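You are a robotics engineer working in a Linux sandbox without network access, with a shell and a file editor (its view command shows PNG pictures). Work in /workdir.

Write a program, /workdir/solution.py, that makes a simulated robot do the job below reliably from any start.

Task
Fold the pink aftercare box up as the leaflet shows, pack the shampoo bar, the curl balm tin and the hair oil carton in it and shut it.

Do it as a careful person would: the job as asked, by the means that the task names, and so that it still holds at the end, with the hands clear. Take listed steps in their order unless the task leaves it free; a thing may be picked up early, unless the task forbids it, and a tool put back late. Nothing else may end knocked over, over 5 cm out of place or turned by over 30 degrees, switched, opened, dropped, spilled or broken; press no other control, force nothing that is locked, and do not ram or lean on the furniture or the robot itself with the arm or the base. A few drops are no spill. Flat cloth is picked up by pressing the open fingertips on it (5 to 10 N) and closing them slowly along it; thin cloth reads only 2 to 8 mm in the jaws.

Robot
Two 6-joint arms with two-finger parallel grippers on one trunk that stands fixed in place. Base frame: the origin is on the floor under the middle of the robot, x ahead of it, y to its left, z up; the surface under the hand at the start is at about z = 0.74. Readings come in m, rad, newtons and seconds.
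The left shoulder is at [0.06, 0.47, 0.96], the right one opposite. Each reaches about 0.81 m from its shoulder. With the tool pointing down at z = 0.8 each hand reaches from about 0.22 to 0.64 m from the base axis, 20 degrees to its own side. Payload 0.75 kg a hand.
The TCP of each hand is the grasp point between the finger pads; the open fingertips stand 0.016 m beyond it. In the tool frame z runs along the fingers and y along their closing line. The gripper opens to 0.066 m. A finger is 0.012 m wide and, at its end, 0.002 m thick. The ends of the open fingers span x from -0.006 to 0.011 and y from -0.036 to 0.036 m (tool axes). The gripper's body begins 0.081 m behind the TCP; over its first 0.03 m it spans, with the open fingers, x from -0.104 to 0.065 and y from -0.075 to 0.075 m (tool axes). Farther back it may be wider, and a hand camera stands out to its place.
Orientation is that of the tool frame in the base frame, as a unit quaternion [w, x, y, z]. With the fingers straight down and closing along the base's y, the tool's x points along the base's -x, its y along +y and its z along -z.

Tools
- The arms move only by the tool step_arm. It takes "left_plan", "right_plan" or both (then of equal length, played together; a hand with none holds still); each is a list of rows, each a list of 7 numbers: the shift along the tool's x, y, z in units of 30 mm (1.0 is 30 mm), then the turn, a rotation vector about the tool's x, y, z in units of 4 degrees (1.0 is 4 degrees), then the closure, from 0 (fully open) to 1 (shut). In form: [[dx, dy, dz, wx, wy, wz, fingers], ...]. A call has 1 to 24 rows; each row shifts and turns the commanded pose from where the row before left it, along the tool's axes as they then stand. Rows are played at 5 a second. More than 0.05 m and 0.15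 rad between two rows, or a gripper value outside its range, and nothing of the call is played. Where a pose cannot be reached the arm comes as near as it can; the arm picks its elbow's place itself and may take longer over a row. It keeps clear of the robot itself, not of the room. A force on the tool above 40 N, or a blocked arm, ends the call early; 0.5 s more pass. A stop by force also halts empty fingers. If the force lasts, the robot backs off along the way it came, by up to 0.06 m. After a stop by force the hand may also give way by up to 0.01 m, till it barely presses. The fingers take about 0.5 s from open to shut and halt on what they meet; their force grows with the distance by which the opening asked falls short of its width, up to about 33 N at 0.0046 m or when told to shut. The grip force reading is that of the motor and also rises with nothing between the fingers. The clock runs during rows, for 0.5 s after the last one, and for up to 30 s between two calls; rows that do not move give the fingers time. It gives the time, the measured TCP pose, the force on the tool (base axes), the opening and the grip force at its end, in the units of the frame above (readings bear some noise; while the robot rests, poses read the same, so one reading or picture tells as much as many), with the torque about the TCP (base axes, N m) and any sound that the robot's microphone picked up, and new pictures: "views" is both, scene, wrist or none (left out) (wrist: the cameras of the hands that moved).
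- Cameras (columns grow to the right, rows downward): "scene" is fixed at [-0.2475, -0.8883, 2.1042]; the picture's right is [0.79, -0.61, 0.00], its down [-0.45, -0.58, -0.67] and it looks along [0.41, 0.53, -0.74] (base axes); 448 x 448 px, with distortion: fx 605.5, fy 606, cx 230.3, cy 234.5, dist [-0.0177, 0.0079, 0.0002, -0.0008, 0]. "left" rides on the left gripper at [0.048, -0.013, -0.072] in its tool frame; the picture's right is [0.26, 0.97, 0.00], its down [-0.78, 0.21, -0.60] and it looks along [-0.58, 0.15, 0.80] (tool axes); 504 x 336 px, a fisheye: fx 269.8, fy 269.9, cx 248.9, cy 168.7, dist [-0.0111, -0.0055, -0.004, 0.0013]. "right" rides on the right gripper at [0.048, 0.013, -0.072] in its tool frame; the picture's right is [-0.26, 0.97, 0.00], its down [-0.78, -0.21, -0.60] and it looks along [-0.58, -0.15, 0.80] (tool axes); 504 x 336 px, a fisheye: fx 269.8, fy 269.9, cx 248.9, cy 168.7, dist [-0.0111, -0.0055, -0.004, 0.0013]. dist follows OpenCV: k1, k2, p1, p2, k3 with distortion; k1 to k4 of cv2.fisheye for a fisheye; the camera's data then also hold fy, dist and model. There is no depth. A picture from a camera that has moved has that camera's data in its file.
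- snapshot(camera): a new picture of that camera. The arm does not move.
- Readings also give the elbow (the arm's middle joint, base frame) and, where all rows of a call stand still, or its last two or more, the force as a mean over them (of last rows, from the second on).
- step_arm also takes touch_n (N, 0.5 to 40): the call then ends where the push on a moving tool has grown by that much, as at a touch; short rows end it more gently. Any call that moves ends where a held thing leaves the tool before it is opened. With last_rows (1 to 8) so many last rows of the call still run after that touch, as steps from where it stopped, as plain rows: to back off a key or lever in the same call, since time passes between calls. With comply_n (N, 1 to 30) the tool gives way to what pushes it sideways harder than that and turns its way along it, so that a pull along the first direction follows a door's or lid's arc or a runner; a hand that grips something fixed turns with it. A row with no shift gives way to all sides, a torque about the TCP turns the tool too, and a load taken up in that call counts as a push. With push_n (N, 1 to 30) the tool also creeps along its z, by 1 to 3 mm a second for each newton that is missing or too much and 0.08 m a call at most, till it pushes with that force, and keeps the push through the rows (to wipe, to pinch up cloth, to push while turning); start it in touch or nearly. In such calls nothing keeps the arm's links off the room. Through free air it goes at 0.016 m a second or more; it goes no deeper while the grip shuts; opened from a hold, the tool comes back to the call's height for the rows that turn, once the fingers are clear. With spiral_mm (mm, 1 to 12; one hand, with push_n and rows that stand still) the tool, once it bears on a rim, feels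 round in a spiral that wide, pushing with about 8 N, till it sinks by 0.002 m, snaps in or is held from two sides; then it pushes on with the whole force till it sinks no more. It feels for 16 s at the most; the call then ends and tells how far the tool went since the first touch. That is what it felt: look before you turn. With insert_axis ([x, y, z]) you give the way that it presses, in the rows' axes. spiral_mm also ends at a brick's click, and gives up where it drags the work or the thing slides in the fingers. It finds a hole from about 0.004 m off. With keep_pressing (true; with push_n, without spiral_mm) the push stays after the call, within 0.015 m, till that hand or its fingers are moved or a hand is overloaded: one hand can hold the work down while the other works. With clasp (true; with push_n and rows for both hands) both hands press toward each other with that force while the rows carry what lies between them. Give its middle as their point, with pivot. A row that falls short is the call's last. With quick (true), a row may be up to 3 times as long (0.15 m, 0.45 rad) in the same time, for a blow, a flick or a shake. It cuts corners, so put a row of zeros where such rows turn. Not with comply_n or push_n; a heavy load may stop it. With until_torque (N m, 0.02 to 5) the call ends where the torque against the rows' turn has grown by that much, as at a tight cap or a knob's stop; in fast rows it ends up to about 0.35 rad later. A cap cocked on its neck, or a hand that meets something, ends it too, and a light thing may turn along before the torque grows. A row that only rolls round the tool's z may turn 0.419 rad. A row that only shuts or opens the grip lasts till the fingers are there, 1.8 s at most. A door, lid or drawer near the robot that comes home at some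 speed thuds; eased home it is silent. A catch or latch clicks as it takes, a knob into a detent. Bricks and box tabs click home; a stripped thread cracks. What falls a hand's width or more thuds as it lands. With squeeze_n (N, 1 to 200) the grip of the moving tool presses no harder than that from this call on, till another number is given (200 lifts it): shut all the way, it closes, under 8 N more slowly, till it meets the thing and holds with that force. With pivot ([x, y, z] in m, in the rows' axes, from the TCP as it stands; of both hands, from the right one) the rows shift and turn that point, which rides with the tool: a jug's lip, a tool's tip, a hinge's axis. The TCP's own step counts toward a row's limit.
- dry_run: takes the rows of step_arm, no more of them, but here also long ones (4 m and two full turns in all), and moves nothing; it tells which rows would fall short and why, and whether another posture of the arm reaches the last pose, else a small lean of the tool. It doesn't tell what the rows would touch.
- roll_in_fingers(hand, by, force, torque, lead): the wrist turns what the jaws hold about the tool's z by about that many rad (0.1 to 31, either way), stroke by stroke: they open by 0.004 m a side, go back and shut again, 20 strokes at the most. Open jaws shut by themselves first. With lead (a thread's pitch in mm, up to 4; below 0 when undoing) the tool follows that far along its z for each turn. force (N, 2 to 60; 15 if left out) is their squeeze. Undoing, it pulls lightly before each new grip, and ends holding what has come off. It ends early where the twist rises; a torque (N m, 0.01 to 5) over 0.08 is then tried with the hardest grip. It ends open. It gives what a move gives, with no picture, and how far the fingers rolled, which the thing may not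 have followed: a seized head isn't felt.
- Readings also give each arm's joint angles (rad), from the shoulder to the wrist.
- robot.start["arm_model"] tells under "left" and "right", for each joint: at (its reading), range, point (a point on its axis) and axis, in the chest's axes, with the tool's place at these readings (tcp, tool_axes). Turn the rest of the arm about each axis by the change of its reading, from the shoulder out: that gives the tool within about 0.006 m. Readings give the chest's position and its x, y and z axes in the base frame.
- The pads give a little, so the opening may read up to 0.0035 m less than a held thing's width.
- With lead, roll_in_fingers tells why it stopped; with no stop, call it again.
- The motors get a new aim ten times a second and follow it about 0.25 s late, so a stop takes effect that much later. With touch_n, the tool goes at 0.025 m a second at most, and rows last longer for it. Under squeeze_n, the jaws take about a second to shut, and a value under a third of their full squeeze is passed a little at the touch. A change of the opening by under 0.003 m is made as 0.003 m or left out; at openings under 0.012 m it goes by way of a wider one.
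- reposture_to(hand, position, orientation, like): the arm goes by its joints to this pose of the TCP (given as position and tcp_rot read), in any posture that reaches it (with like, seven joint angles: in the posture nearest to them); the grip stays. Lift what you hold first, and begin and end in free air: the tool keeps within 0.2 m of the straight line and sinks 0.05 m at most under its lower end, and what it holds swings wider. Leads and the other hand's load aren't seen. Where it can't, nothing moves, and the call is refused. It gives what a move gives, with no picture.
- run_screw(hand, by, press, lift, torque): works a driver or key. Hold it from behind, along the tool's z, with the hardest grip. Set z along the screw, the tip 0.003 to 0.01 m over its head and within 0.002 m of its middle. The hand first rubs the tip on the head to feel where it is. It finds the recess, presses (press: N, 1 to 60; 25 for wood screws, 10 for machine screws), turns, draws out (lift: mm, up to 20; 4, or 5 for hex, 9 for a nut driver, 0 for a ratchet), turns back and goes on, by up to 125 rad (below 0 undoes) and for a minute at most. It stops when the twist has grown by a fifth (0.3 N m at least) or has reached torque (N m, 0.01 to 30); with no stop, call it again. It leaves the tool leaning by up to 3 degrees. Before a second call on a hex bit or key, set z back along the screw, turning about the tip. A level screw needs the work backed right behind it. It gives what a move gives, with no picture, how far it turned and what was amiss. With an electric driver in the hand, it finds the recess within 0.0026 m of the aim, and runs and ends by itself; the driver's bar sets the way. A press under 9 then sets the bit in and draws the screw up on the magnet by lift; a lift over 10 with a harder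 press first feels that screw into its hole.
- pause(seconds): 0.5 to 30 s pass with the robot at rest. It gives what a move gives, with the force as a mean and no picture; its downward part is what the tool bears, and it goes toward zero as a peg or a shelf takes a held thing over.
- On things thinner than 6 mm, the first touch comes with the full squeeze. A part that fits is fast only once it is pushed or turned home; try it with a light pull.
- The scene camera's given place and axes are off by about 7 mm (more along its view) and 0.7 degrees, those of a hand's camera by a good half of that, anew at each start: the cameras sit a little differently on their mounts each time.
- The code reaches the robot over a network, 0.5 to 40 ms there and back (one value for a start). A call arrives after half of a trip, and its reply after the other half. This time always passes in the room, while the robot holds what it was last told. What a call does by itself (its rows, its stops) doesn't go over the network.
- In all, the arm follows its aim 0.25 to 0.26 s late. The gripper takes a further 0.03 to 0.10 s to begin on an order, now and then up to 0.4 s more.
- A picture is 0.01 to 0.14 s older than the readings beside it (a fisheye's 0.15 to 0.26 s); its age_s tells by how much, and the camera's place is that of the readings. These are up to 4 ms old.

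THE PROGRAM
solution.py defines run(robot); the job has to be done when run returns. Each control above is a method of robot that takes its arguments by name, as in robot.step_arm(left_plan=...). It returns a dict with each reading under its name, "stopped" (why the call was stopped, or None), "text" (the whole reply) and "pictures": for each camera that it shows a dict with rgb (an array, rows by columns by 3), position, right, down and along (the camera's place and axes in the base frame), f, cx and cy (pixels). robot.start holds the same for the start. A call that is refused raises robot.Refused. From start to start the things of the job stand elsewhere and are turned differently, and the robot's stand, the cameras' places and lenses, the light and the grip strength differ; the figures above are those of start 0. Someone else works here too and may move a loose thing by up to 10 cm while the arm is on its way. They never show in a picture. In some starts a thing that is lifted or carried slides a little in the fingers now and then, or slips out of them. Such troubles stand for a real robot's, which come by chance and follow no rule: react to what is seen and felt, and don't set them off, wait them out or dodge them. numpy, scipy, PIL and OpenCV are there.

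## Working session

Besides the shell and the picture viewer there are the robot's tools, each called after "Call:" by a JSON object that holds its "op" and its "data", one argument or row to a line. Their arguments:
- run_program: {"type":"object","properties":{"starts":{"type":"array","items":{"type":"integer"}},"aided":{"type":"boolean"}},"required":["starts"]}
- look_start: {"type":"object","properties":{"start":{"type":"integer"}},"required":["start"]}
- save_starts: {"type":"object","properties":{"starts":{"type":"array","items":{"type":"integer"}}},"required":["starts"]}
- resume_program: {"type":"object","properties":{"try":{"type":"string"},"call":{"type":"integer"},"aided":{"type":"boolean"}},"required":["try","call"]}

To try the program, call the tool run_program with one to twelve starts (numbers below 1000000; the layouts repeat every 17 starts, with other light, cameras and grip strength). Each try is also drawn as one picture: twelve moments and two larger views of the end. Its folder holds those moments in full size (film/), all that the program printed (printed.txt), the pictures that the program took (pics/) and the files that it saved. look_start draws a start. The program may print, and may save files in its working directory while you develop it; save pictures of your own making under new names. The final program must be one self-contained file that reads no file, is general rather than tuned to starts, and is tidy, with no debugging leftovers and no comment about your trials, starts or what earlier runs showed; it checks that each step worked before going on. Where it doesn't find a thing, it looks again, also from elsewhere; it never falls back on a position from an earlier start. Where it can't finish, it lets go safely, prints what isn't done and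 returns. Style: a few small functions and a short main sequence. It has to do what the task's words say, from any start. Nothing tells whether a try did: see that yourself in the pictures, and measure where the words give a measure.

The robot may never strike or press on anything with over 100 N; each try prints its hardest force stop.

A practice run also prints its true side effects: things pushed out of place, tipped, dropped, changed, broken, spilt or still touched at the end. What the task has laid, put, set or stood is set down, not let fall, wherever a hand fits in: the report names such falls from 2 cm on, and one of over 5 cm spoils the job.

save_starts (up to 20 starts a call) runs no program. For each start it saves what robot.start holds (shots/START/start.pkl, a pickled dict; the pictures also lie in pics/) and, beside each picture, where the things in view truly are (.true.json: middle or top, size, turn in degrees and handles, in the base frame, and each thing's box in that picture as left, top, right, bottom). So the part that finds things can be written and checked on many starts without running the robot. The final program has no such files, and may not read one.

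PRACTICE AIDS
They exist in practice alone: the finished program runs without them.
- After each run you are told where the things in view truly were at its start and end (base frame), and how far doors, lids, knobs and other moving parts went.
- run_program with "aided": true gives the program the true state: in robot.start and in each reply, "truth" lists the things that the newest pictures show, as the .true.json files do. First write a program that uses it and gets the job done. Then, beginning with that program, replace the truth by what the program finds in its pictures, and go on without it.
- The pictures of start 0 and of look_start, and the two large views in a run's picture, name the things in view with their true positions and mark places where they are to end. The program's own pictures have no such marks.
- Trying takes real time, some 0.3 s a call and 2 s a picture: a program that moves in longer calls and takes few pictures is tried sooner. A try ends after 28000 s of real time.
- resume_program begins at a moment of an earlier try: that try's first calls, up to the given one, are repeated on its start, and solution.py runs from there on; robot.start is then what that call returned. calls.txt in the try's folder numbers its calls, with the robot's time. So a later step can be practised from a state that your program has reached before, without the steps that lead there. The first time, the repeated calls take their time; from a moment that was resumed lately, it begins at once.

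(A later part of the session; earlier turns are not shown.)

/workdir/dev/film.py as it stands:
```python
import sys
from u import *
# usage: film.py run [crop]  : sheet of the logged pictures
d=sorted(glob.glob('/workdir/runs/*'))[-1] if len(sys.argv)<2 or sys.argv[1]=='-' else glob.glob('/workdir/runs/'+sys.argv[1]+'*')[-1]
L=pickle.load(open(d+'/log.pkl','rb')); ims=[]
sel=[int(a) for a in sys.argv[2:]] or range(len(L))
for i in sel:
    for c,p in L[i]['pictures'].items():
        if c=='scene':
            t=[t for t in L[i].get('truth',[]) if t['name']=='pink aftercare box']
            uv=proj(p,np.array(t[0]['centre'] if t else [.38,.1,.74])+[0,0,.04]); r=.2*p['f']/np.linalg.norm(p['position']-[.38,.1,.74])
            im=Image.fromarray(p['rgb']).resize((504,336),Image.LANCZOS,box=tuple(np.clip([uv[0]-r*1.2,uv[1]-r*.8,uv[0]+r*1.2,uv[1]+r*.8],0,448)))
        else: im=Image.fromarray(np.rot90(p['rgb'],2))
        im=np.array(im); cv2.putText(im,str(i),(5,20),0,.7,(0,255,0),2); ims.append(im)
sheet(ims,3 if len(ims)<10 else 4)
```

```bash
cd /workdir/dev; cat p4_job.py dbg.py flap.txt
```

```text
def across(F, u, w, tilt, width=0.0, v=0.0, flip=1):
    """Tip pose for jaws that close across the crease F and lean inward by tilt, the inner tip at u, v, w (mm)."""
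    R = ry(-tilt)
    return F @ frame(R @ rz(-90 * flip) @ DOWN, (np.array([u, v, w]) + R @ [width / 2, 0, 0]) * MM)


def raised(T, height):
    return frame(np.eye(3), [0, 0, height]) @ T


def alight(arm, tip, width, clear, heights=(22, 8)):
    """Come straight down on a pose, trimming the arm's error on the way."""
    arm.travel(raised(tip, 60 * MM), width, clear)
    for height in heights:
        arm.go([(raised(tip, height * MM), width)], 0.015)
        arm.trim()
    arm.go([(tip, width)], 0.004)


class Lever:
    """One fingertip stands inside a crease and holds the blank while the other works the flap."""

    def __init__(self, arm, F, length, angle, v, flip, first=14):
        self.arm, self.F, self.length, self.v, self.flip = arm, F, length, v, flip
        self.rise = length * np.sin(np.radians(angle))
        self.inside = min(59 - length * np.cos(np.radians(angle)) - CARD / 2 * self.rise / length, 33)
        self.first = first
        self.lean = -1.8 if angle < 12 else 1

    def pose(self, lean, opening, lift=0.0):
        return across(self.F, -self.inside, CARD / 2 + lift, lean, opening, self.v, self.flip)

    def span(self, lean):
        """Jaw opening at which the flap's edge stays where the outer finger caught it."""
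        t = np.radians(lean)
        return np.sqrt(max(self.length ** 2 - (self.rise + self.inside * np.sin(t)) ** 2, 0)) + self.inside * np.cos(t)

    def catch(self, squeeze):
        self.arm.grip((self.span(0) - 7) * MM, squeeze, wait=6)
        log("caught", self.arm, 1)

    def rock(self, lean, **options):
        slack = self.arm.opening / MM - self.span(self.lean)
        leans = np.linspace(self.lean, lean, 2 + int(abs(lean - self.lean) / 3.5))[1:]
        goals = [(self.pose(a, self.span(a) + slack), (self.span(a) + slack - 5) * MM) for a in leans]
        self.lean = lean
        self.arm.go(goals, 0.024, push=self.arm.push, **options)
        log("rock %d %.1f" % (lean, self.span(lean) + slack), self.arm, 1)

    def jaws(self, lean, opening, step=0.012, **options):
        self.lean = lean
        self.arm.go([(self.pose(lean, opening), opening * MM)], step, **{"push": self.arm.push, **options})
        log("jaws %d %d" % (lean, opening), self.arm, 1)

    def upright(self, lean):
        arm = self.arm
        self.jaws(self.lean, min(66, arm.opening / MM + 4), push=(0, 0, -8), squeeze_n=200)
        arm.go([(self.pose(0.6 * self.lean, 58), 58 * MM), (self.pose(lean, 66), OPEN)], 0.01, push=arm.push)
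        self.lean = lean
        log("upright", arm, 1)

    def shut(self):
        """Close the jaws step by step; tells whether they came all the way."""
        while self.arm.opening > 11 * MM:
            opening = max(self.arm.opening / MM - 10, 6)
            self.jaws(42, opening, 0.002, squeeze_n=10)
            if self.arm.opening / MM > opening + 4:
                return self.arm.opening < 25 * MM
        return True

    def lift(self):
        if self.rise < 2:
            self.arm.press(23)
            self.catch(15)
            self.rock(self.first)
            self.rock(2)
            self.jaws(-1.5, min(66, self.arm.opening / MM + 6), 0.003, squeeze_n=200)
        if self.rise < 0.33 * self.length:
            self.arm.press(19)
            self.catch(9)
            self.rock(16)
            self.rock(32)
            self.rock(44, squeeze_n=8)
            self.upright(0)
            self.rise = 0.42 * self.length

    def fold(self):
        self.lift()
        for _ in range(2):
            self.arm.press(19)
            if self.rise < 0.75 * self.length:
                self.catch(9)
                for lean in (16, 30, 42):
                    self.rock(lean)
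            else:
                self.jaws(20, 54, squeeze_n=10)
                self.jaws(42, 34)
            if self.shut():
                break
            self.upright(0)
            self.rise = 0.62 * self.length

    def leave(self):
        self.upright(2)
        self.arm.go([(self.pose(2, 66, 6), OPEN), (self.pose(2, 66, 60), OPEN)], 0.015)
        log("off", self.arm)

    def run(self, fully=True):
        alight(self.arm, self.pose(self.lean, 66), OPEN, TABLE + 0.09)
        try:
            self.fold() if fully else self.lift()
        except Mishap as e:
            say("MISHAP", e)
        self.leave()


def pointing(heading, tilt, roll=0):
    """Tool axes for fingers that lean by tilt so as to point along heading (degrees)."""
    return rz(heading) @ ry(-tilt) @ rz(roll) @ DOWN


def on_box(job, point, R):
    return job.box.panel("base") @ frame(R, np.array(point, float) * MM)


def slide(arm, end, width):
    """Carry what lies under the fingertips to a pose, making up for the arm's give."""
    goal = end.copy()
    for _ in range(3):
        arm.go([(goal, width)], 0.012, push=arm.push)
        miss = (end - arm.tip())[:2, 3]
        log("slid", arm)
        if np.linalg.norm(miss) < 3 * MM:
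            break
        goal[:2, 3] += miss
    arm.go([(raised(blend(goal, end, 0.7), 0.001), width)], push=arm.push / 2)


def drag(job, x, y, yaw):
    """Press both fingertips on the base and slide the blank to a place."""
    arm, spot = job.left, frame(pointing(-90, 0), np.array([0, 20, CARD]) * MM)
    alight(arm, job.box.panel("base") @ spot, 0.05, TABLE + 0.09, heights=(10,))
    arm.press(9)
    end = frame(rz(yaw), [x, y, TABLE]) @ spot
    slide(arm, end, 0.05)
    arm.go([(raised(end, 0.006), 0.05), (raised(end, 0.07), OPEN)], 0.02)


def hold_down(job, arm, point, R, newtons, width=0.0):
    alight(arm, on_box(job, point, R), width, TABLE + 0.09, heights=(10,))
    arm.press(newtons)
    log("holds", arm)


def let_go(arm, height=0.08):
    here = arm.tip(arm.aim)
    arm.go([(raised(here, 0.006), arm.width), (raised(here, height), arm.width)], 0.03)


def withdraw(job, arm, point):
    """Move the hand, turned as it is, to a point over the box."""
    arm.go([(frame(arm.tip(arm.aim)[:3, :3], on_box(job, point, DOWN)[:3, 3]), OPEN)], 0.035)


def pinch_ear(job, name, out=42, high=32, peak=162, roll=None):
    """Take an ear from above and turn it well past square, so that it springs back to about square."""
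    arm, side, first = job.left, HINGES[name][0], job.box.fold[name]
    up = 1 if (side == "right side") == ("back" in name) else -1
    F = job.box.crease(name, {side: 88})
    roll = (180 if side == "right side" else 0) if roll is None else roll
    slant = {"left front ear": 28, "right front ear": 10}.get(name, 0)

    def pose(angle, height=high):
        lean = slant * np.clip((140 - angle) / 70, 0, 1)
        R = ry(-angle) @ rx(90 * up) @ ry(-lean) @ rz(roll) @ DOWN
        return F @ frame(R, ry(-angle) @ [out * MM, -up * height * MM, 0])

    alight(arm, pose(first), 40 * MM, TABLE + 0.09, heights=(30,))
    arm.grip(0, 15, wait=6)
    log("pinched", arm)
    arm.go([(pose(a), 0) for a in np.linspace(first, peak, 10)[1:]], 0.024, wait=8)
    log("turned", arm)
    arm.go([(pose(a), 0) for a in (144, 126, 108, 92)], 0.024)
    arm.go([(pose(90), 0.016), (pose(90, high + 5), 0.02), (pose(90, 80), 0.03)], 0.015, squeeze_n=200)
    log("left", arm)


def fold_ears(job):
    for x, names in ((-60, ("right front ear", "right back ear")), (60, ("left back ear", "left front ear"))):
        hold_down(job, job.right, (x, -168, 6), pointing(62, 32), 8)
        for name in names:
            pinch_ear(job, name)
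            job.look(job.left)
        if x > 0:
            withdraw(job, job.left, (-20, 60, 130))
        let_go(job.right)


def wall_point(angle, along, off):
    """Place (u, w in mm) of a point at a distance along a wall that stands at an angle, off its middle plane."""
    a = np.radians(angle)
    return np.array([along * np.cos(a) + off * np.sin(a), along * np.sin(a) - off * np.cos(a)])


def behind(F, point, tilt, width):
    """Goal for jaws across the crease F with the outer tip at a point (u, w in mm)."""
    t = np.radians(tilt)
    return across(F, point[0] - width * np.cos(t), point[1] - width * np.sin(t), tilt, width, 0, -1), width * MM


def anchor_base(job):
    hold_down(job, job.left, (0, 46, 4), pointing(-90, 36, 90), 14)


def ahead(F, point, tilt, width):
    """Goal for jaws across the crease F with the inner tip at a point (u, w in mm)."""
    return across(F, *point, tilt, width, 0, -1), width * MM


def raise_front(job):
    arm, F = job.right, job.box.crease("front wall")
    inward = -F[:3, 0]
    anchor_base(job)
    alight(arm, behind(F, (114, 1.5), -42, 50)[0], 50 * MM, TABLE + 0.1)
    path = (93, 1), (87, 27), (73, 49), (54, 67), (31, 80), (-8, 79), (-22, 71), (-28, 62)
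    for point in path:
        arm.go([behind(F, point, -42, 50)], 0.008, push=inward)
        log("raise %d %d" % point, arm)
    arm.go([behind(F, point, -42, 50) for point in ((-8, 80), (40, 78), (75, 65), (130, 100))], 0.02)
    log("off", arm)
    let_go(job.left)


CURL = (  # inner fingertip (u, w), tilt, opening, push (u, w)
    ((20, 86), -22, 54, (-1, 0)), ((-14, 89), -22, 56, (-2, -1)), ((-25, 81), -20, 58, (-1, -3)),
    ((-32, 72), -15, 58, (0, -4)), ((-35, 62), -12, 56, (1, -4)), ((-35, 52), -9, 52, (1, -4)),
    ((-34, 42), -6, 46, (1, -4)), ((-31, 32), -3, 40, (1, -3)), ((-26, 24), 0, 31, (1, -2)),
    ((-18, 21), 0, 21, (0, -1)), ((-11, 21), 0, 13, (0, -1)))


def roll_home(job):
    arm, F = job.right, job.box.crease("front wall")
    L = tipslog(arm, F)

    def goal(point, tilt, width):
        return across(F, *point, tilt, width, -50, 1), width * MM

    fold = job.box.fold
    anchor_base(job)
    flap = fold["front wall"] + fold["wall top"] + fold["inner wall"]
    start = wall_point(fold["front wall"], 49, 0) + wall_point(flap, 40, 16)
    arm.travel(*goal(start + [40, 25], -22, 30), TABLE + 0.1)
    arm.go([goal(start + [12, 0], -22, 40)], 0.015)
    arm.trim()
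    for point, tilt, width, push in CURL:
        arm.go([goal(point, tilt, width)], 0.005, push=F[:3, :3] @ [push[0], 0, push[1]])
        L("curl %d %d" % point)
    arm.follow([(arm.solve(goal((-8.4, 20), 0, 10)[0], arm.aim)[0], 0)], (0, 0, -8), wait=5, squeeze_n=10)
    L("pinch")
    say("PINCHED", job.robot.n)
    let_go(job.left, 0.085)
    R = pointing(-130, 35, 90)
    job.left.go([(on_box(job, point, R), 0) for point in ((60, 0, 90), (60, -73, 80))], 0.025)
    job.left.trim()
    job.left.go([(on_box(job, (60, -73, 64), R), 0)], 0.01)
    job.left.trim()
    job.left.go([(on_box(job, (60, -73, 55), R), 0)], 0.004)
    log("ridge", job.left)
    say("RIDGE", job.robot.n)
    for newtons in (10, 18, 26):
        job.left.follow([(job.left.aim, 0)], (0, 0, -newtons), wait=3)
        log("press", job.left)
    job.look(job.left)
    job.left.go([(on_box(job, point, R), 0) for point in ((60, -73, 62), (60, -73, 80), (75, 10, 90))], 0.025)
    arm.go([goal((-16, 22), 0, 25)], 0.004, squeeze_n=200)
    L("open")
    arm.go([goal((-16, 80), 0, 25)], 0.012)
    L("up")
    job.look(arm)


def hold_front(job):
    arm, tip = job.right, across(job.box.crease("front wall"), -3.4, 22, 0, 0, -30, 1)
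    alight(arm, tip, 36 * MM, TABLE + 0.1, heights=(40,))
    arm.grip(0, 18, wait=5)
    arm.follow([(arm.aim, 0)], (0, 0, -6), wait=2)
    log("holds", arm)


def raise_back(job, end):
    """Tilt the box by its front wall, get a finger under the lid's end and swing the back wall up."""
    arm, F, base = job.left, job.box.crease("back wall"), job.box.panel("base")
    held, edge = job.right.tip(job.right.aim), apply(base, [0, -78 * MM, 0])

    def tilted(angle):
        R = rotv(np.radians(angle) * base[:3, 0])
        return frame(R, edge - R @ edge) @ held, 0

    def goal(point):
        return across(F, point[0] - 49, point[1] + 44.2, -42, 66, 0, 1), OPEN

    def lid(wall, bend, along=end - 69):
        return wall_point(wall, 49, 0) + wall_point(wall + bend, along, 0)

    job.right.go([tilted(8)], 0.01, push=job.right.push)
    log("tilted", job.right)
    job.look(arm)
    alight(arm, goal((end + 12, 1.5))[0], OPEN, TABLE + 0.13)
    arm.go([goal((end - 19, 1))], 0.008)
    log("under", arm)
    arm.go([goal(lid(8, 0))], 0.01)
    job.right.go([tilted(0)], 0.01, push=job.right.push)
    log("level", job.right)
    for wall, bend in ((25, 0), (45, 0), (65, 0), (80, 0), (90, 0), (90, 15)):
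        arm.go([goal(lid(wall, bend))], 0.02)
        log("raise %d %d" % (wall, bend), arm)
    job.look(arm)
    arm.go([goal(lid(wall, 0)) for wall in (90, 75, 60, 45, 30)], 0.025)
    arm.go([(backed(goal(lid(30, 0))[0], 0.08), OPEN)], 0.02)
    log("off", arm)


def backed(T, distance):
    return T @ frame(np.eye(3), [0, 0, -distance])


def close_in(arm, tip, width, clear, distance=35):
    """Come to a pose along the fingers, trimming the arm's error on the way."""
    arm.travel(backed(tip, (distance + 25) * MM), width, clear)
    arm.go([(backed(tip, distance * MM), width)], 0.015)
    arm.trim()
    arm.go([(tip, width)], 0.008)


def pinch_wing(job, name, peak=152, squeeze=24):
    """Take a wing from beyond the lid's end and turn it past square."""
    arm, F = job.left, job.box.crease(name)
    up, first = -1 if "right" in name else 1, job.box.fold[name]

    def pose(angle):
        slant = 22 * np.clip((angle - 30) / 90, 0, 1)
        R = ry(-angle) @ rx(90 * up) @ ry(slant) @ rz(180) @ DOWN
        return F @ frame(R, ry(-angle) @ [33 * MM, -up * 38 * MM, 0])

    close_in(arm, pose(first), 40 * MM, TABLE + 0.2)
    arm.grip(0, squeeze, wait=6)
    log("pinched", arm)
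    arm.go([(pose(a), 0) for a in np.linspace(first, peak, 10)[1:]], 0.024, wait=8)
    log("turned", arm)
    arm.go([(pose(a), 0) for a in (135, 118, 100, 85)], 0.024)
    arm.go([(pose(82), 0.016), (backed(pose(82), 0.005), 0.02), (backed(pose(82), 0.06), 0.03)], 0.015, squeeze_n=200)
    log("left", arm)


def flatten(job, name, v, flip, gap):
    """Hold the lid down on the table with one finger and push a flap nearly flat with the other."""
    arm = job.left
    lever = Lever(arm, job.box.crease(name, {"back wall": 0, "lid": 0}), 41, job.box.fold[name], v, flip)
    lever.inside, lever.lean = 44, 0
    alight(arm, lever.pose(0, 66), OPEN, TABLE + 0.11)
    arm.press(17)
    for lean, opening in ((18, 64), (35, 54), (35, 38), (35, 26), (35, gap)):
        lever.jaws(lean, opening, 0.012 if opening > 50 else 0.003, squeeze_n=15)
        log("jaws %d" % opening, arm)
    arm.follow([(arm.aim, arm.width)], arm.push, wait=8)
    job.look(arm)
    lever.leave()


def pinch_tuck(job, peak=136):
    """Take the tuck by its edge and turn it over while the lid is laid back on the table."""
    arm, box = job.left, job.box
    first = box.fold["lid flap"]

    def pose(angle, share):
        F = box.crease("lid flap", {key: share * box.fold[key] for key in ("back wall", "lid")})
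        return across(F, *wall_point(angle, 18, 0), angle - 90, 0, 0, 1)

    close_in(arm, pose(first, 1), 40 * MM, TABLE + 0.2)
    arm.grip(0, 20, wait=6)
    log("pinched", arm)
    arm.go([(pose(first + s * (peak - first), min(1, 1.6 - 1.6 * s)), 0) for s in np.linspace(0, 1, 10)[1:]], 0.024, wait=5)
    log("turned", arm)
    arm.go([(pose(a, 0), 0) for a in (118, 98, 78)], 0.024)
    last = pose(74, 0)
    arm.go([(last, 0.016), (backed(last, 0.005), 0.02), (backed(last, 0.06), 0.03)], 0.015, squeeze_n=200)
    log("left", arm)

import pickle,os
np.set_printoptions(precision=4, suppress=True, linewidth=200)
CAL={(7, 'left'):[1.0, 0.38, 0.01, -4.06, 1.55, 1.48, 4.8, 2.78, 1.48, -0.13, -0.22, -0.3, 4.3, -4.05, 1.0],
(7, 'right'):[0.94, -0.08, 0.43, -3.37, 0.92, -1.33, -3.8, 3.13, 2.87, 0.01, 0.01, -0.09, 4.12, 4.42, -1.79]}
LOG=open('log.txt','w'); PICS=[]; J=None
SHORT={n:''.join(w[0] for w in n.split())+(n.split()[-1][1] if n in('lid','left side','right side') else '') for n in HINGES}
def say(*a): print(*a,file=LOG,flush=True)
def tr(r): return {t['name'][19:] if t['name'].startswith('pink') else t['name']:t for t in r.get('truth',[])}
LAST={}
def ang(r,every=False):
    T=tr(r); o=[]
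    if '' in T: t=T['']; o.append('(%d %d %d y%.0f t%.0f)'%(*np.round((np.array(t['centre'])-[0,0,.741])/MM),t['yaw'],t['tilt']))
    return ' '.join(o+['%s:%.0f'%(SHORT[n],T[n]['now']) for n in HINGES if n in T and (abs(T[n]['now']-LAST.get(n,0))>.9 and not LAST.update({n:T[n]['now']}) or every and abs(T[n]['now'])>.9)])
VERB=0
def log(tag,a,level=0):
    if level>VERB: return
    B=np.linalg.inv(J.box.panel('base')); T=B@a.tip(); A=B@a.tip(a.aim)
    say(J.robot.n,a.name[0],tag,'%d,%d,%d'%tuple((T[:3,3]/MM).round()),'e%.0f,%.0f,%.0f'%tuple((T-A)[:3,3]/MM),'w',round(a.opening/MM,1),'g',a.reply[a.name+'_gripper_force'],'F%.0f,%.0f,%.0f'%tuple(B[:3,:3]@a.force),ang(a.reply))
class Count:
    def __init__(s,r): s.r=r; s.n=int(os.environ.get('N0',0))+N0; s.start=r.start; s.Refused=r.Refused; s.peak=0
    def __getattr__(s,k):
        def f(**kw):
            s.n+=1; r=getattr(s.r,k)(**kw)
            s.peak=max(getattr(s,'peak',0),*[np.linalg.norm(r[h+'_ft_force']) for h in ('left','right')])
            if VERB>1: say(s.n,k,*[(h[0],np.round(np.array(r[h+'_position'])/MM).astype(int).tolist(),r[h+'_ft_force']) for h in('left','right')],[l for l in r['text'].split('\n') if not any(l.startswith(x) for x in('left','right','time','chest','stops'))])
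            if r.get('stopped'): say(s.n,'STOP',r['stopped'])
            for key in r:
                if not key.startswith(('stopped','text','time','left','right','chest','truth','pictures','arm_model')): say(s.n,'KEY',key,r[key])
            for l in r['text'].split('\n'):
                if 'click' in l or 'thud' in l or 'sound' in l: say(s.n,'TEXT',l[:200])
            if r.get('pictures'): PICS.append(r); pickle.dump(PICS,open('log.pkl','wb'))
            return r
        return f
class Job:
    def __init__(s,robot):
        global J; J=s
        s.robot=robot=Count(robot); s.left,s.right=Arm(robot,'left'),Arm(robot,'right')
        for a in (s.left,s.right):
            a.offset=np.radians(CAL[7,a.name][:6]); a.shift=np.array(CAL[7,a.name][12:])*MM; N0 and a.opening<.02 and a.force[2]>6 or a.swing(a.q)
        s.box=Box(0,0,0); s.take(robot.start)
    def take(s,r):
        T=tr(r)
        if '' in T: s.box.x,s.box.y,s.box.yaw=*T['']['centre'][:2],T['']['yaw']
        for n in HINGES:
            if n in T: s.box.fold[n]=T[n]['now']
    def look(s,a,views='both'):
        a.play([(a.told,a.width)],views=views); s.take(a.reply); say(s.robot.n,'  pic',len(PICS)-1,ang(a.reply,True),'peak %.0f'%s.robot.peak); s.robot.peak=0
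def at(job,p,R=np.eye(3)): return job.box.panel('base')@frame(R@DOWN,np.array(p,float)*MM)
def tipslog(arm,F):
    def L(tag):
        T=np.linalg.inv(F)@arm.tip(); p=apply(T,[[0,arm.opening/2,0],[0,-arm.opening/2,0]])[:,[0,2]]/MM; p=p[np.argsort(p[:,0])]
        log(tag+' in %d,%d out %d,%d |'%tuple(p.round().ravel()),arm)
    return L
ROLLED={"right side":89,"left side":89,"front wall":90,"wall top":80,"inner wall":99,"right back ear":82,"left back ear":82,"right front ear":90,"left front ear":90}
def resume(robot,**fold):
    job=Job(robot); job.box.fold.update({**ROLLED,**{k.replace('_',' '):v for k,v in fold.items()}}); job.take(robot.start); return job
def flap(job,name,L,v,flip,goal):
    for i in range(4):
        before=job.box.fold[name]
        if before>goal: break
        Lever(job.left,job.box.crease(name),L,before,v,flip).run()
        job.look(job.left,'both')
        if before>55: break
def roll(job):
    for i in range(5):
        before=job.box.fold['wall top']+job.box.fold['inner wall']
        if before>80: break
        F=job.box.crease('wall top')@frame(np.eye(3),[3.45*MM,0,0])
        Lever(job.left,F,50,before,0,-1,24).run()
        job.look(job.left,'both')
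        if before>60: break
```

Call:
{"op": "resume_program", "data": {
  "try": "049_start7",
  "call": 612,
  "aided": true
}}

```text
start 7: the program ran to its end; ended at 1033 s after 61 calls; force stops 0; side effects: care front is still touched; care inner is still touched; picture: runs/050_start7/film.png
truly, at the start (base frame, m): pink aftercare box middle [0.379, 0.065, 0.741], turned 5.0 degrees; shampoo bar middle [0.49, -0.268, 0.754], turned 107.0 degrees; pink aftercare box inside top [0.379, 0.067, 0.743], turned 5.0 degrees; curl balm tin middle [0.414, -0.286, 0.754], turned 95.0 degrees; hair oil carton middle [0.343, -0.302, 0.754], turned 100.0 degrees; pink aftercare box left side middle [0.273, 0.056, 0.741], turned to -0.0 degrees (shut 90.0, open 0.0); pink aftercare box back wall middle [0.37, 0.166, 0.741], turned to -0.0 degrees (shut 90.0, open 0.0); pink aftercare box left back ear middle [0.265, 0.156, 0.741], turned to 0.0 degrees (shut 90.0, open 0.0); pink aftercare box front wall middle [0.388, -0.036, 0.741], turned to -0.0 degrees (shut 90.0, open 0.0); pink aftercare box right side middle [0.485, 0.075, 0.741], turned to -0.0 degrees (shut 90.0, open 0.0); pink aftercare box left front ear middle [0.283, -0.046, 0.741], turned to -0.0 degrees (shut 90.0, open 0.0); pink aftercare box wall top middle [0.391, -0.064, 0.741], turned to -0.0 degrees (shut 90.0, open 0.0); pink aftercare box right back ear middle [0.476, 0.175, 0.741], turned to 0.0 degrees (shut 90.0, open 0.0); goods tray middle [0.417, -0.285, 0.745], turned 103.0 degrees; pink aftercare box inner wall middle [0.393, -0.091, 0.741], turned to 0.0 degrees (shut 90.0, open 0.0); pink aftercare box right front ear middle [0.494, -0.028, 0.741], turned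 to -0.0 degrees (shut 90.0, open 0.0)
truly, at the end (base frame, m): pink aftercare box middle [0.377, 0.072, 0.741], turned -1.0 degrees; shampoo bar middle [0.49, -0.268, 0.754], turned 107.0 degrees; pink aftercare box inside top [0.377, 0.074, 0.743], turned -1.0 degrees; curl balm tin middle [0.414, -0.286, 0.754], turned 95.0 degrees; hair oil carton middle [0.343, -0.302, 0.754], turned 100.0 degrees; pink aftercare box left front ear middle [0.324, -0.001, 0.766], turned to 89.8 degrees (shut 90.0, open 0.0); pink aftercare box inner wall middle [0.377, 0.002, 0.768], turned to 102.1 degrees (shut 90.0, open 0.0); pink aftercare box front wall middle [0.377, -0.005, 0.766], turned to 90.3 degrees (shut 90.0, open 0.0); pink aftercare box wall top middle [0.377, -0.001, 0.791], turned to 78.3 degrees (shut 90.0, open 0.0); pink aftercare box lid flap middle [0.379, 0.285, 0.875], turned to 95.6 degrees (shut 90.0, open 0.0); pink aftercare box left side middle [0.296, 0.073, 0.766], turned to 89.2 degrees (shut 90.0, open 0.0); pink aftercare box right side middle [0.459, 0.071, 0.766], turned to 88.8 degrees (shut 90.0, open 0.0); pink aftercare box lid middle [0.379, 0.244, 0.816], turned to 1.8 degrees (shut 90.0, open 0.0); pink aftercare box left back ear middle [0.324, 0.144, 0.766], turned to 92.7 degrees (shut 90.0, open 0.0); pink aftercare box right lid wing middle [0.455, 0.234, 0.832], turned to 92.0 degrees (shut 90.0, open 0.0); pink aftercare box left lid wing middle [0.302, 0.235, 0.832], turned to 89.5 degrees (shut 90.0, open 0.0)
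truly, parts that move: pink aftercare box left side turns from 90 (shut) to 0 (open) degrees: -0 at the start, -0 to 89.3 on the way, 89.2 at the end; pink aftercare box back wall turns from 90 (shut) to 0 (open) degrees: -0 at the start, -0 to 36.4 on the way, 12.9 at the end; pink aftercare box left back ear turns from 90 (shut) to 0 (open) degrees: 0 at the start, 0 to 92.8 on the way, 92.7 at the end; pink aftercare box front wall turns from 90 (shut) to 0 (open) degrees: -0 at the start, -0 to 90.5 on the way, 90.3 at the end; pink aftercare box right side turns from 90 (shut) to 0 (open) degrees: -0 at the start, -0 to 88.8 on the way, 88.8 at the end; pink aftercare box left front ear turns from 90 (shut) to 0 (open) degrees: -0 at the start, -0 to 90 on the way, 89.8 at the end; pink aftercare box wall top turns from 90 (shut) to 0 (open) degrees: -0 at the start, -0 to 79.9 on the way, 78.3 at the end; pink aftercare box right back ear turns from 90 (shut) to 0 (open) degrees: 0 at the start, 0 to 91.9 on the way, 91.8 at the end
```

```bash
cd /workdir/dev; ./lg; python3 film.py
```

```text
617   pic 0 (376 76 0 y-1 t0) lsi:89 rfe:90 lfe:90 lbe:93 fw:90 wt:78 iw:101 bw:3 llw:90 lf:52 peak 4
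623 r holds -32,-75,20 e-2,-2,-3 w 8.5 g 22.5 F0,0,10 (377 74 0 y-1 t0) rsi:89 iw:102
629 l pinched 0,277,25 e0,-1,-3 w 2.1 g 19.7 F-1,-0,1 (377 74 0 y-1 t0) rlw:92
630 l turned -1,254,13 e-1,-1,-1 w 2.1 g 20.1 F-3,1,7 (376 75 0 y0 t0) lf:136
632 l left 0,289,72 e-0,-1,-4 w 30.4 g 0.1 F1,-1,-4 (376 74 0 y0 t0) lf:72
633   pic 1 (376 74 0 y0 t0) rsi:89 lsi:89 rfe:90 lbe:93 fw:90 wt:78 iw:102 rlw:92 llw:90 lf:72 peak 12
PINCHED 633
642 l jaws 64 -1,256,13 e-1,1,-0 w 65.0 g 0.2 F-6,3,20 (376 74 0 y0 t0)
643 l jaws 54 0,248,19 e-0,1,0 w 54.0 g 0.1 F-3,4,18 (376 74 0 y0 t0) bw:-0 lf:98
644 l jaws 38 -1,244,14 e-1,4,0 w 39.1 g 0.1 F-4,4,21 (376 74 0 y0 t0) lf:117
645 l jaws 26 -1,240,11 e-1,4,0 w 25.1 g 0.1 F-4,7,18 (376 74 0 y0 t0) lf:142
646 l jaws 9 -1,235,6 e-1,7,0 w 8.8 g 0.1 F-3,6,20 (376 74 0 y0 t0) lf:168
648   pic 2 (376 74 0 y0 t0) rsi:89 lsi:89 rfe:90 fw:90 wt:78 iw:102 rlw:92 llw:90 lf:168 peak 24
651 l off 2,259,64 e2,1,0 w 65.0 g 0.0 F0,1,-4 (377 73 0 y-1 t0) lf:97
652   pic 3 (377 73 0 y-1 t0) rsi:89 lsi:89 rfe:90 lbe:93 fw:90 wt:78 iw:102 rlw:92 llw:90 lf:97 peak 18
FLATTENED 652
653 r tilted -33,-75,20 e-1,-1,-4 w 8.5 g 22.8 F1,3,11 (377 73 8 y-1 t6)
654   pic 4 (377 73 8 y-1 t6) rsi:89 lsi:89 rfe:90 lbe:93 fw:90 wt:78 iw:102 rlw:92 llw:90 lf:97 peak 12
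661 l under 2,225,25 e2,0,0 w 65.0 g 0.0 F-2,1,2 (378 73 9 y-1 t6) bw:2 lf:96
663 r level -32,-74,20 e-1,-4,-4 w 8.5 g 22.5 F-4,-8,7 (377 72 0 y0 t0) bw:13
664 l raise 25 0 0,208,93 e0,0,-3 w 65.0 g 0.1 F0,-0,-4 (377 72 0 y0 t0) li:2
665 l raise 45 0 0,174,144 e-0,1,-1 w 65.0 g 0.1 F-0,0,-5 (377 72 1 y0 t0) li:4
666 l raise 65 0 0,124,179 e0,-1,-0 w 65.1 g 0.2 F0,-0,-5 (377 72 1 y0 t0) li:7
667 l raise 80 0 -1,82,196 e-1,-0,3 w 65.1 g 0.7 F-3,3,0 (377 72 1 y-1 t0) fw:90 li:9
668 l raise 90 0 -1,52,197 e-1,-0,2 w 65.1 g 0.4 F-4,2,0 (377 72 1 y-1 t0)
669 l raise 90 15 -2,21,192 e-2,1,1 w 65.1 g 0.4 F-3,4,0 (377 72 1 y-1 t0) li:14
670   pic 5 (377 72 1 y-1 t0) rsi:89 lsi:89 rfe:90 lbe:93 fw:90 wt:78 iw:102 li:14 rlw:92 llw:90 lf:96 peak 11
672 l off 1,254,168 e1,-1,-1 w 65.0 g 0.0 F1,-1,-2 (377 72 0 y-1 t0) li:2
673   pic 6 (377 72 0 y-1 t0) rsi:89 lsi:89 rfe:90 lfe:90 lbe:93 fw:90 wt:78 iw:102 li:2 rlw:92 lf:96 peak 10
```

View /tmp/a.png

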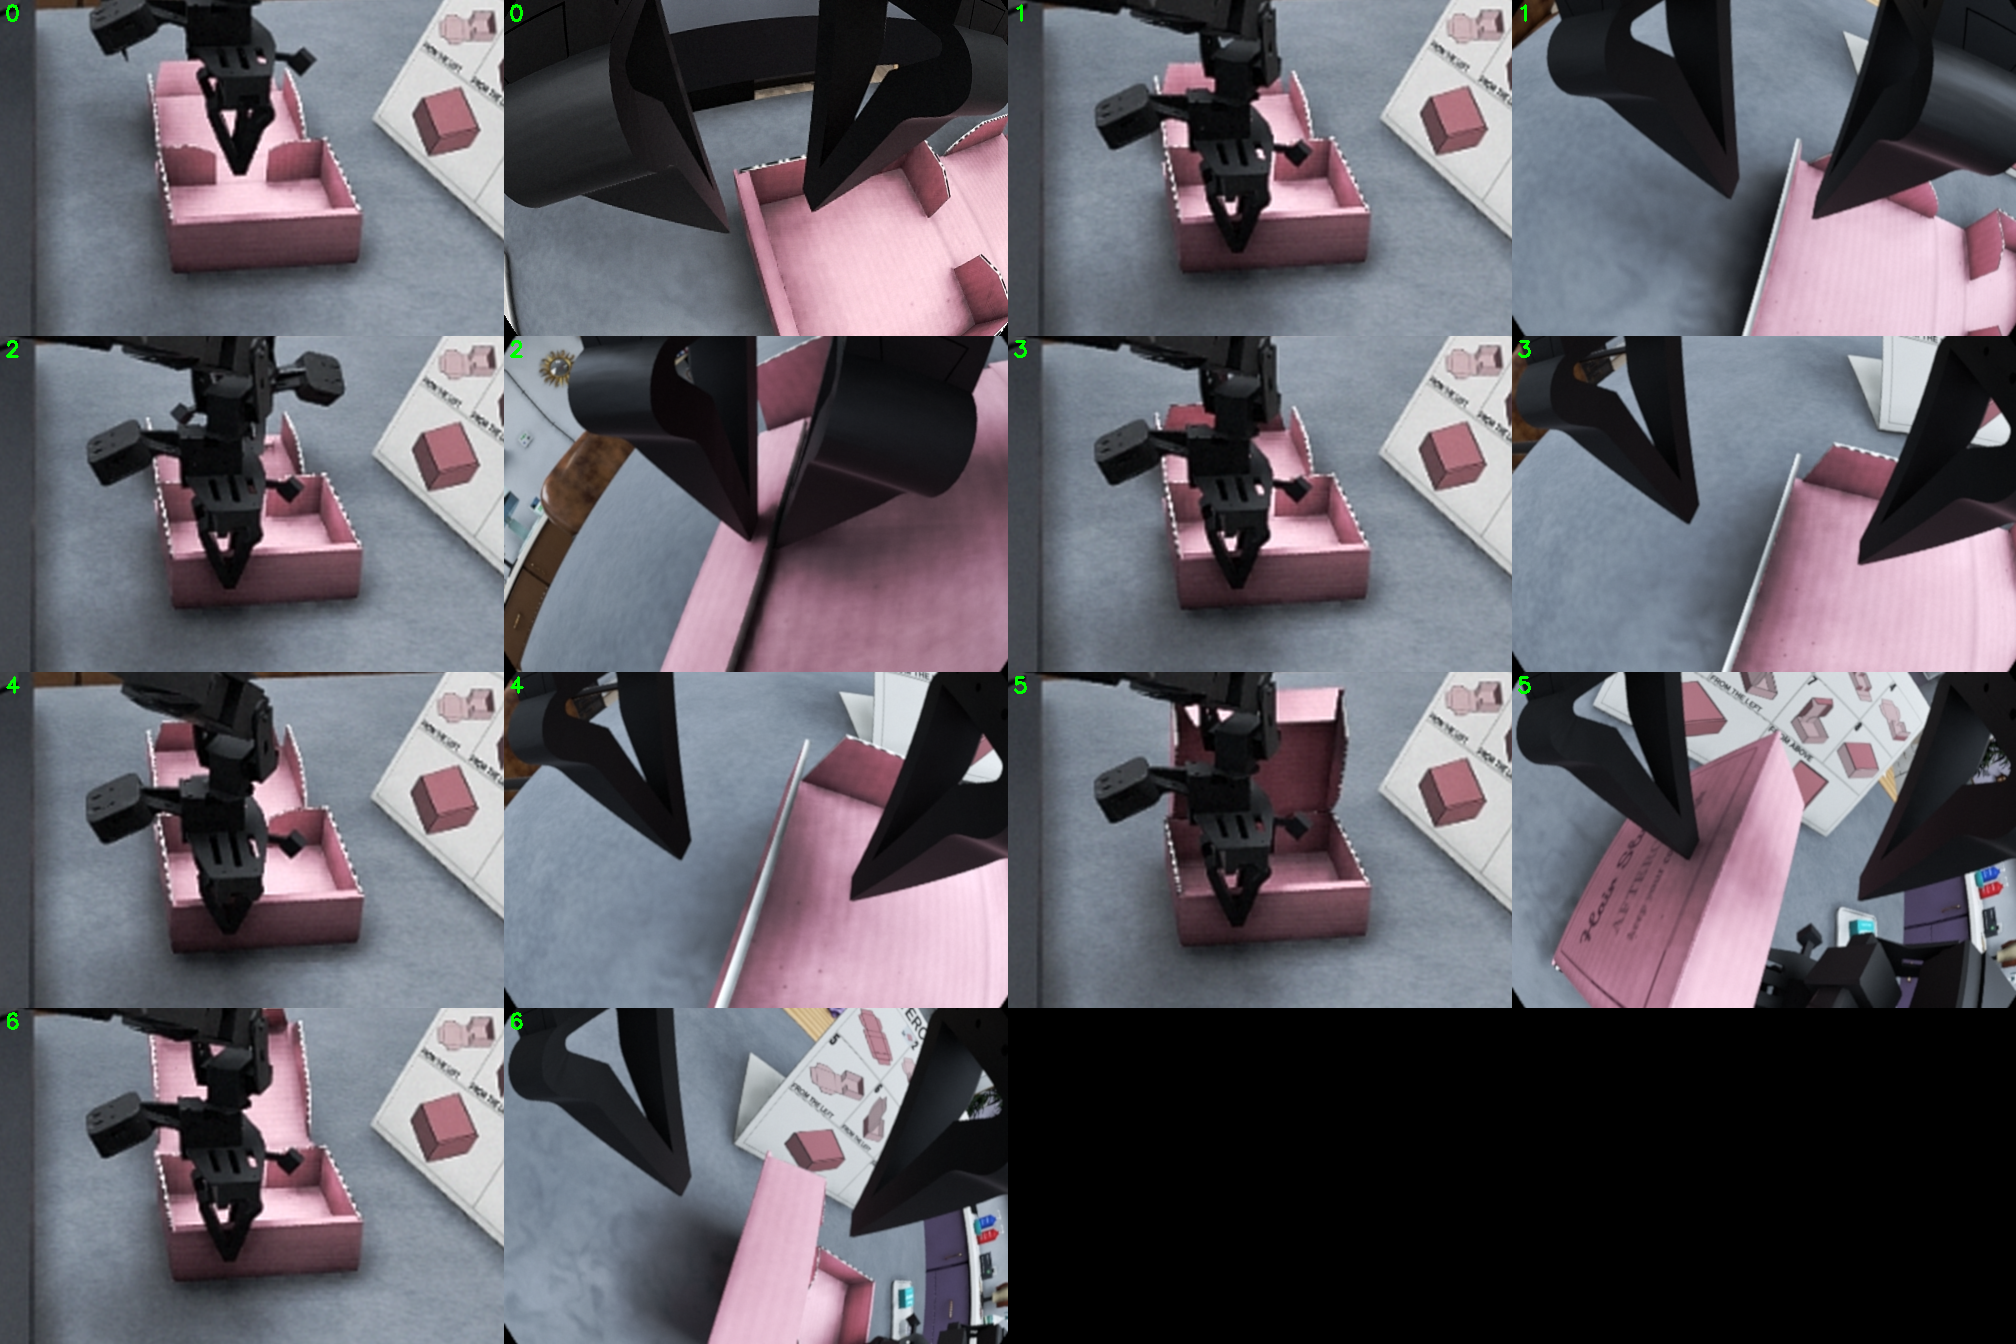

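```bash
cd /workdir/dev
cat fake.py; cat srch.py; cat clear.py; cat mk.sh
```

```text
# kinematic stand-in for the robot: checks that a program runs and stays in reach.  usage: fake.py [start] [json of folds/pose]
import sys,pickle,os,json,numpy as np,runpy,glob,copy
from scipy.spatial.transform import Rotation
sys.path.insert(0,'/workdir/dev'); import clear
os.makedirs('/tmp/fake',exist_ok=True); os.chdir('/tmp/fake')
G=runpy.run_path('/workdir/solution.py')
class Robot:
    class Refused(Exception): pass
    def __init__(s,seed,box=None,fold={}):
        s.start=pickle.load(open(f'/workdir/shots/{seed}/start.pkl','rb'))
        s.arms={h:G['Arm'](s,h) for h in('left','right')}; s.w={h:.066 for h in s.arms}; s.t=0; s.n=G['N0']; s.worst={}
        s.cmd={h:a.chain(a.q)[0] for h,a in s.arms.items()}; s.q={h:a.q.copy() for h,a in s.arms.items()}
        T=json.load(open(glob.glob(f'/workdir/shots/{seed}/pics/*scene.true.json')[0])); T=T['things'] if isinstance(T,dict) and 'things' in T else T
        s.truth=[t for t in T if isinstance(t,dict)]
        if box:
            for t in s.truth:
                if t['name']=='pink aftercare box': t['centre'][:2]=box[:2]; t['yaw']=box[2]
        s.truth=[t for t in s.truth if t['name'][19:] not in fold and not (G['N0'] and 'now' in t)]+[dict(name='pink aftercare box '+k,now=v) for k,v in fold.items()]
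        s.start['truth']=s.truth
    def ik(s,h,T,q):
        a=s.arms[h]; q,m=a.solve(G['frame'](T[:3,:3],G['apply'](T,G['TIP'])),q)
        if m>.006: print('call',s.n,h,'falls short by',round(m,3))
        return q
    def true(s,h):
        a=getattr(G['run'].__globals__['J'],h,None)
        return s.q[h] if a is None else s.q[h]-(a.told-a.aim)
    def check(s):
        J=G['run'].__globals__['J']
        if J is None: return
        H={h:clear.hand(getattr(J,h),s.true(h),s.w[h]) for h in s.q}
        d=clear.near(H['left'],H['right']) if np.linalg.norm(H['left']['rail'][0]-H['right']['rail'][0])<450 else (999,)
        if d[0]<s.worst.get('hands',(35,))[0]: s.worst['hands']=d
        for h in s.moved:
            body={k:v for k,v in H[h].items() if k[0]!='f'}
            if min(v[:,2].min() for v in body.values())<940:
                d=clear.near(body,clear.panels(J.box))
                if d[0]<s.worst.get(h,(12,))[0]: s.worst[h]=d
            x=min(v[:,0].min() for k,v in H[h].items() if k!='fore')
            if x<s.worst.get(h+' x',(175,))[0]: s.worst[h+' x']=(x,)
    def reply(s,views=None,cams=()):
        if s.worst: print('call',s.n+1,{k:(round(v[0]),*v[1:]) for k,v in s.worst.items()}); s.worst={}
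        s.n+=1; r=dict(stopped=None,text='',time_s=s.t,truth=s.truth,pictures={})
        for h,a in s.arms.items():
            T=a.chain(s.true(h))[0]; x,y,z,w=Rotation.from_matrix(T[:3,:3]).as_quat()
            r.update({h+'_position':T[:3,3].tolist(),h+'_tcp_rot':[w,x,y,z],h+'_ft_force':(-getattr(getattr(G['run'].__globals__['J'],h,None),'push',np.zeros(3))).tolist(),h+'_mean force':[0,0,0],h+'_wrist_torque':[0,0,0],h+'_width':s.w[h],h+'_gripper_force':0,h+'_joint angles':np.insert(s.true(h),2,0).tolist()})
        return r
    def step_arm(s,left_plan=None,right_plan=None,views=None,**o):
        bad=set(o)-{'touch_n','last_rows','comply_n','push_n','keep_pressing','squeeze_n','quick','pivot'}; assert not bad,bad
        if left_plan and right_plan: assert len(left_plan)==len(right_plan)
        for h,plan in(('left',left_plan),('right',right_plan)):
            if plan is None: continue
            assert 1<=len(plan)<=24,len(plan); json.dumps(plan)
            for row in plan:
                assert np.linalg.norm(row[:3])*.03<=.05 and np.radians(np.linalg.norm(row[3:6])*4)<=.15 and 0<=row[6]<=1,row
                s.cmd[h]=s.cmd[h]@G['frame'](G['rotv'](np.radians(np.array(row[3:6])*4)),np.array(row[:3])*.03)
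                s.q[h]=s.ik(h,s.cmd[h],s.q[h]); s.w[h]=(1-row[6])*.066; s.moved=[h]
                if any(row[:6]): s.check()
        s.t+=.5+.2*len(left_plan or right_plan)
        return s.reply()
    def reposture_to(s,hand,position,orientation,like):
        w,x,y,z=orientation; s.cmd[hand]=G['frame'](Rotation.from_quat([x,y,z,w]).as_matrix(),position)
        q0=s.q[hand]; q1=s.ik(hand,s.cmd[hand],np.delete(like,2)); s.moved=[hand]
        for k in np.linspace(0,1,8): s.q[hand]=q0+k*(q1-q0); s.check()
        s.t+=3; return s.reply()
    def snapshot(s,camera): return s.reply()
    def pause(s,seconds): s.t+=seconds; return s.reply()
if __name__=='__main__':
    r=Robot(int(sys.argv[1]) if len(sys.argv)>1 else 7,*(eval(sys.argv[2]) if len(sys.argv)>2 else ()))
    G['run'](r); print('ok',r.n,'calls',round(r.t),'s')
# helpers for pose searches
import sys,pickle,numpy as np,runpy,itertools
sys.path.insert(0,'/workdir/dev'); import clear
src=''.join(open('/workdir/dev/'+f).read() for f in('p1_arm.py','p2_box.py','p4_job.py')); exec(src)
class R0:
    def __init__(s,n=7): s.start=pickle.load(open(f'/workdir/shots/{n}/start.pkl','rb'))
rb=R0(); LA,RA=Arm(rb,'left'),Arm(rb,'right')
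class JJ: pass
job=JJ()
def setbox(x,y,yaw=0,**f):
    job.box=Box(x,y,yaw)
    for k,v in f.items():
        for n in HINGES:
            if n.replace(' ','_')==k or k=='ears' and n.endswith('ear') or k=='sides' and n.endswith('side') or k=='wings' and n.endswith('wing'): job.box.fold[n]=v
    return job.box
def hand(arm,T,w):
    q=arm.posture([T],.05)
    return None if q is None else (clear.hand(arm,q[0],w),q[0])
def body(H): return {k:v for k,v in H.items() if k[0]!='f' or k=='fore'}
def xmin(H): return min(v[:,0].min() for k,v in H.items() if k!='fore')
import json,glob
def things(n):
    o={}
    for f in glob.glob(f'/workdir/shots/{n}/pics/*.true.json'):
        T=json.load(open(f)); T=T['things'] if isinstance(T,dict) and 'things' in T else T
        o.update({t['name']:t for t in T if isinstance(t,dict)})
    return o
def leaflet(t):
    R=rz(t['yaw']); V=[(x,y,z) for x in(-210,210) for y,z in((-96,0),(96,0),(38,265))]
    return {'leaflet':clear.skin(V,8)@R.T+[t['centre'][0]*1000,t['centre'][1]*1000,740]}
def wingpose(b,name,a,slant,roll,out=33,y=238):
    up=-1 if 'right' in name else 1
    return b.crease(name)@frame(ry(-a)@rx(90*up)@ry(slant)@rz(roll)@DOWN,ry(-a)@np.array([out,-up*(y-197),0])*MM)
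# design-time clearance model (mm in tool axes about the fingertip midpoint; b = distance behind the tips)
import numpy as np
from scipy.spatial import cKDTree, ConvexHull
def skin(V,step=5):
    V=np.array(V,float); out=[]
    for s in ConvexHull(V).simplices:
        a,b,c=V[s]; n=int(max(np.linalg.norm(a-b),np.linalg.norm(a-c),np.linalg.norm(b-c))/step)+1
        i,j=np.mgrid[0:n+1,0:n+1]; m=i+j<=n; out.append(a+np.outer(i[m]/n,b-a)+np.outer(j[m]/n,c-a))
    P=np.concatenate(out); return P[np.unique(np.round(P/(step*.6)),axis=0,return_index=True)[1]]
def cube(x,y,b): return [(i-3.4,j,-k) for i in x for j in y for k in b]
PARTS={'rail':skin(cube((-32,32),(-75,75),(97,113))),'wrist':skin(cube((-32,32),(-36,36),(113,240)),8),
 'd405':skin([(x-3.4,y,-b) for y in(-22,22) for x,b in((-102,112),(-63,129),(-112,133),(-73,152),(-30,130),(-30,165),(-85,160))]),
 'eye':skin(cube((33,65),(-27,27),(85,115)))}
FING=skin([(x-3.4,y,-b) for xs,ys,b in(((-1.6,8.4),(0,2),0),((-14,15.6),(3.5,17),36),((-28,25),(8,42),97)) for x in xs for y in ys],3)
def hand(arm,q,w):
    T=arm.tip(q); o={k:v for k,v in PARTS.items()}
    o['f+']=FING+[0,w*500,0]; o['f-']=(FING+[0,w*500,0])*[1,-1,1]
    o={k:v@T[:3,:3].T+T[:3,3]*1000 for k,v in o.items()}
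    pts=arm.chain(q+arm.offset)[1]*1000; a,b=pts[3],pts[4]; a=b+(a-b)/np.linalg.norm(a-b)*300 if np.linalg.norm(a-b)>1 else pts[2]
    d=(b-a)/np.linalg.norm(b-a); e=np.cross(d,[0,0,1]); e/=np.linalg.norm(e); f=np.cross(d,e)
    o['fore']=np.array([a+(b-a)*s+36*(np.cos(t)*e+np.sin(t)*f) for s in np.linspace(0,1.08,30) for t in np.arange(12)*np.pi/6])
    return o
def near(A,B):
    nb=list(B); P=np.concatenate([B[k] for k in nb]); idx=np.repeat(np.arange(len(nb)),[len(B[k]) for k in nb]); t=cKDTree(P); best=(999,'','')
    for k,v in A.items():
        d,i=t.query(v,distance_upper_bound=min(best[0],80))
        if d.min()<best[0]: best=(d.min(),k,nb[idx[i[d.argmin()]]])
    return best
OUT={'right side':[(81.5,-73.2),(130.8,-73.2),(130.8,73.2),(81.5,73.2)],'right back ear':[(84.5,73.2),(128.8,73.2),(128.9,110),(119.6,130),(84.5,130)],
'right front ear':[(84.5,-73.2),(128.8,-73.2),(127.6,-115),(118,-133.5),(84.5,-133.5)],'right lid wing':[(77,131.1),(91.7,136.4),(104.7,151.2),(118.4,176),(118.4,246.5),(77,262.5)],
'front wall':[(-82.7,-76.5),(82.7,-76.5),(82.7,-125.7),(-82.7,-125.7)],'wall top':[(-80,-125.7),(80,-125.7),(80,-132.6),(-80,-132.6)],'inner wall':[(-78.7,-132.6),(78.7,-132.6),(76,-179.1),(61,-182),(-61,-182),(-76,-179.1)],
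'back wall':[(-81.8,76.5),(81.8,76.5),(81.8,125.7),(-81.8,125.7)],'lid':[(-77,125.7),(77,125.7),(77,268.6),(-77,268.6)],'lid flap':[(-72.8,268.6),(72.8,268.6),(61,309.5),(-61,309.5)]}
for k in list(OUT):
    if k.startswith('right'): OUT[k.replace('right','left')]=[(-x,y) for x,y in OUT[k]]
SK={k:skin([(x,y,z) for x,y in v for z in(0,3)],3) for k,v in OUT.items()}
def panels(box,names=None):
    o={}
    for k in names or SK:
        T=box.panel(k); o[k]=SK[k]@T[:3,:3].T+T[:3,3]*1000
    return o
#!/bin/sh
# usage: mk.sh < run part     or   mk.sh -   (keep the last run part)
cd /workdir/dev; [ "$1" = - ] || cat > run.txt
cat p1_arm.py p2_box.py p4_job.py dbg.py run.txt > ../solution.py; python3 -m py_compile ../solution.py
```

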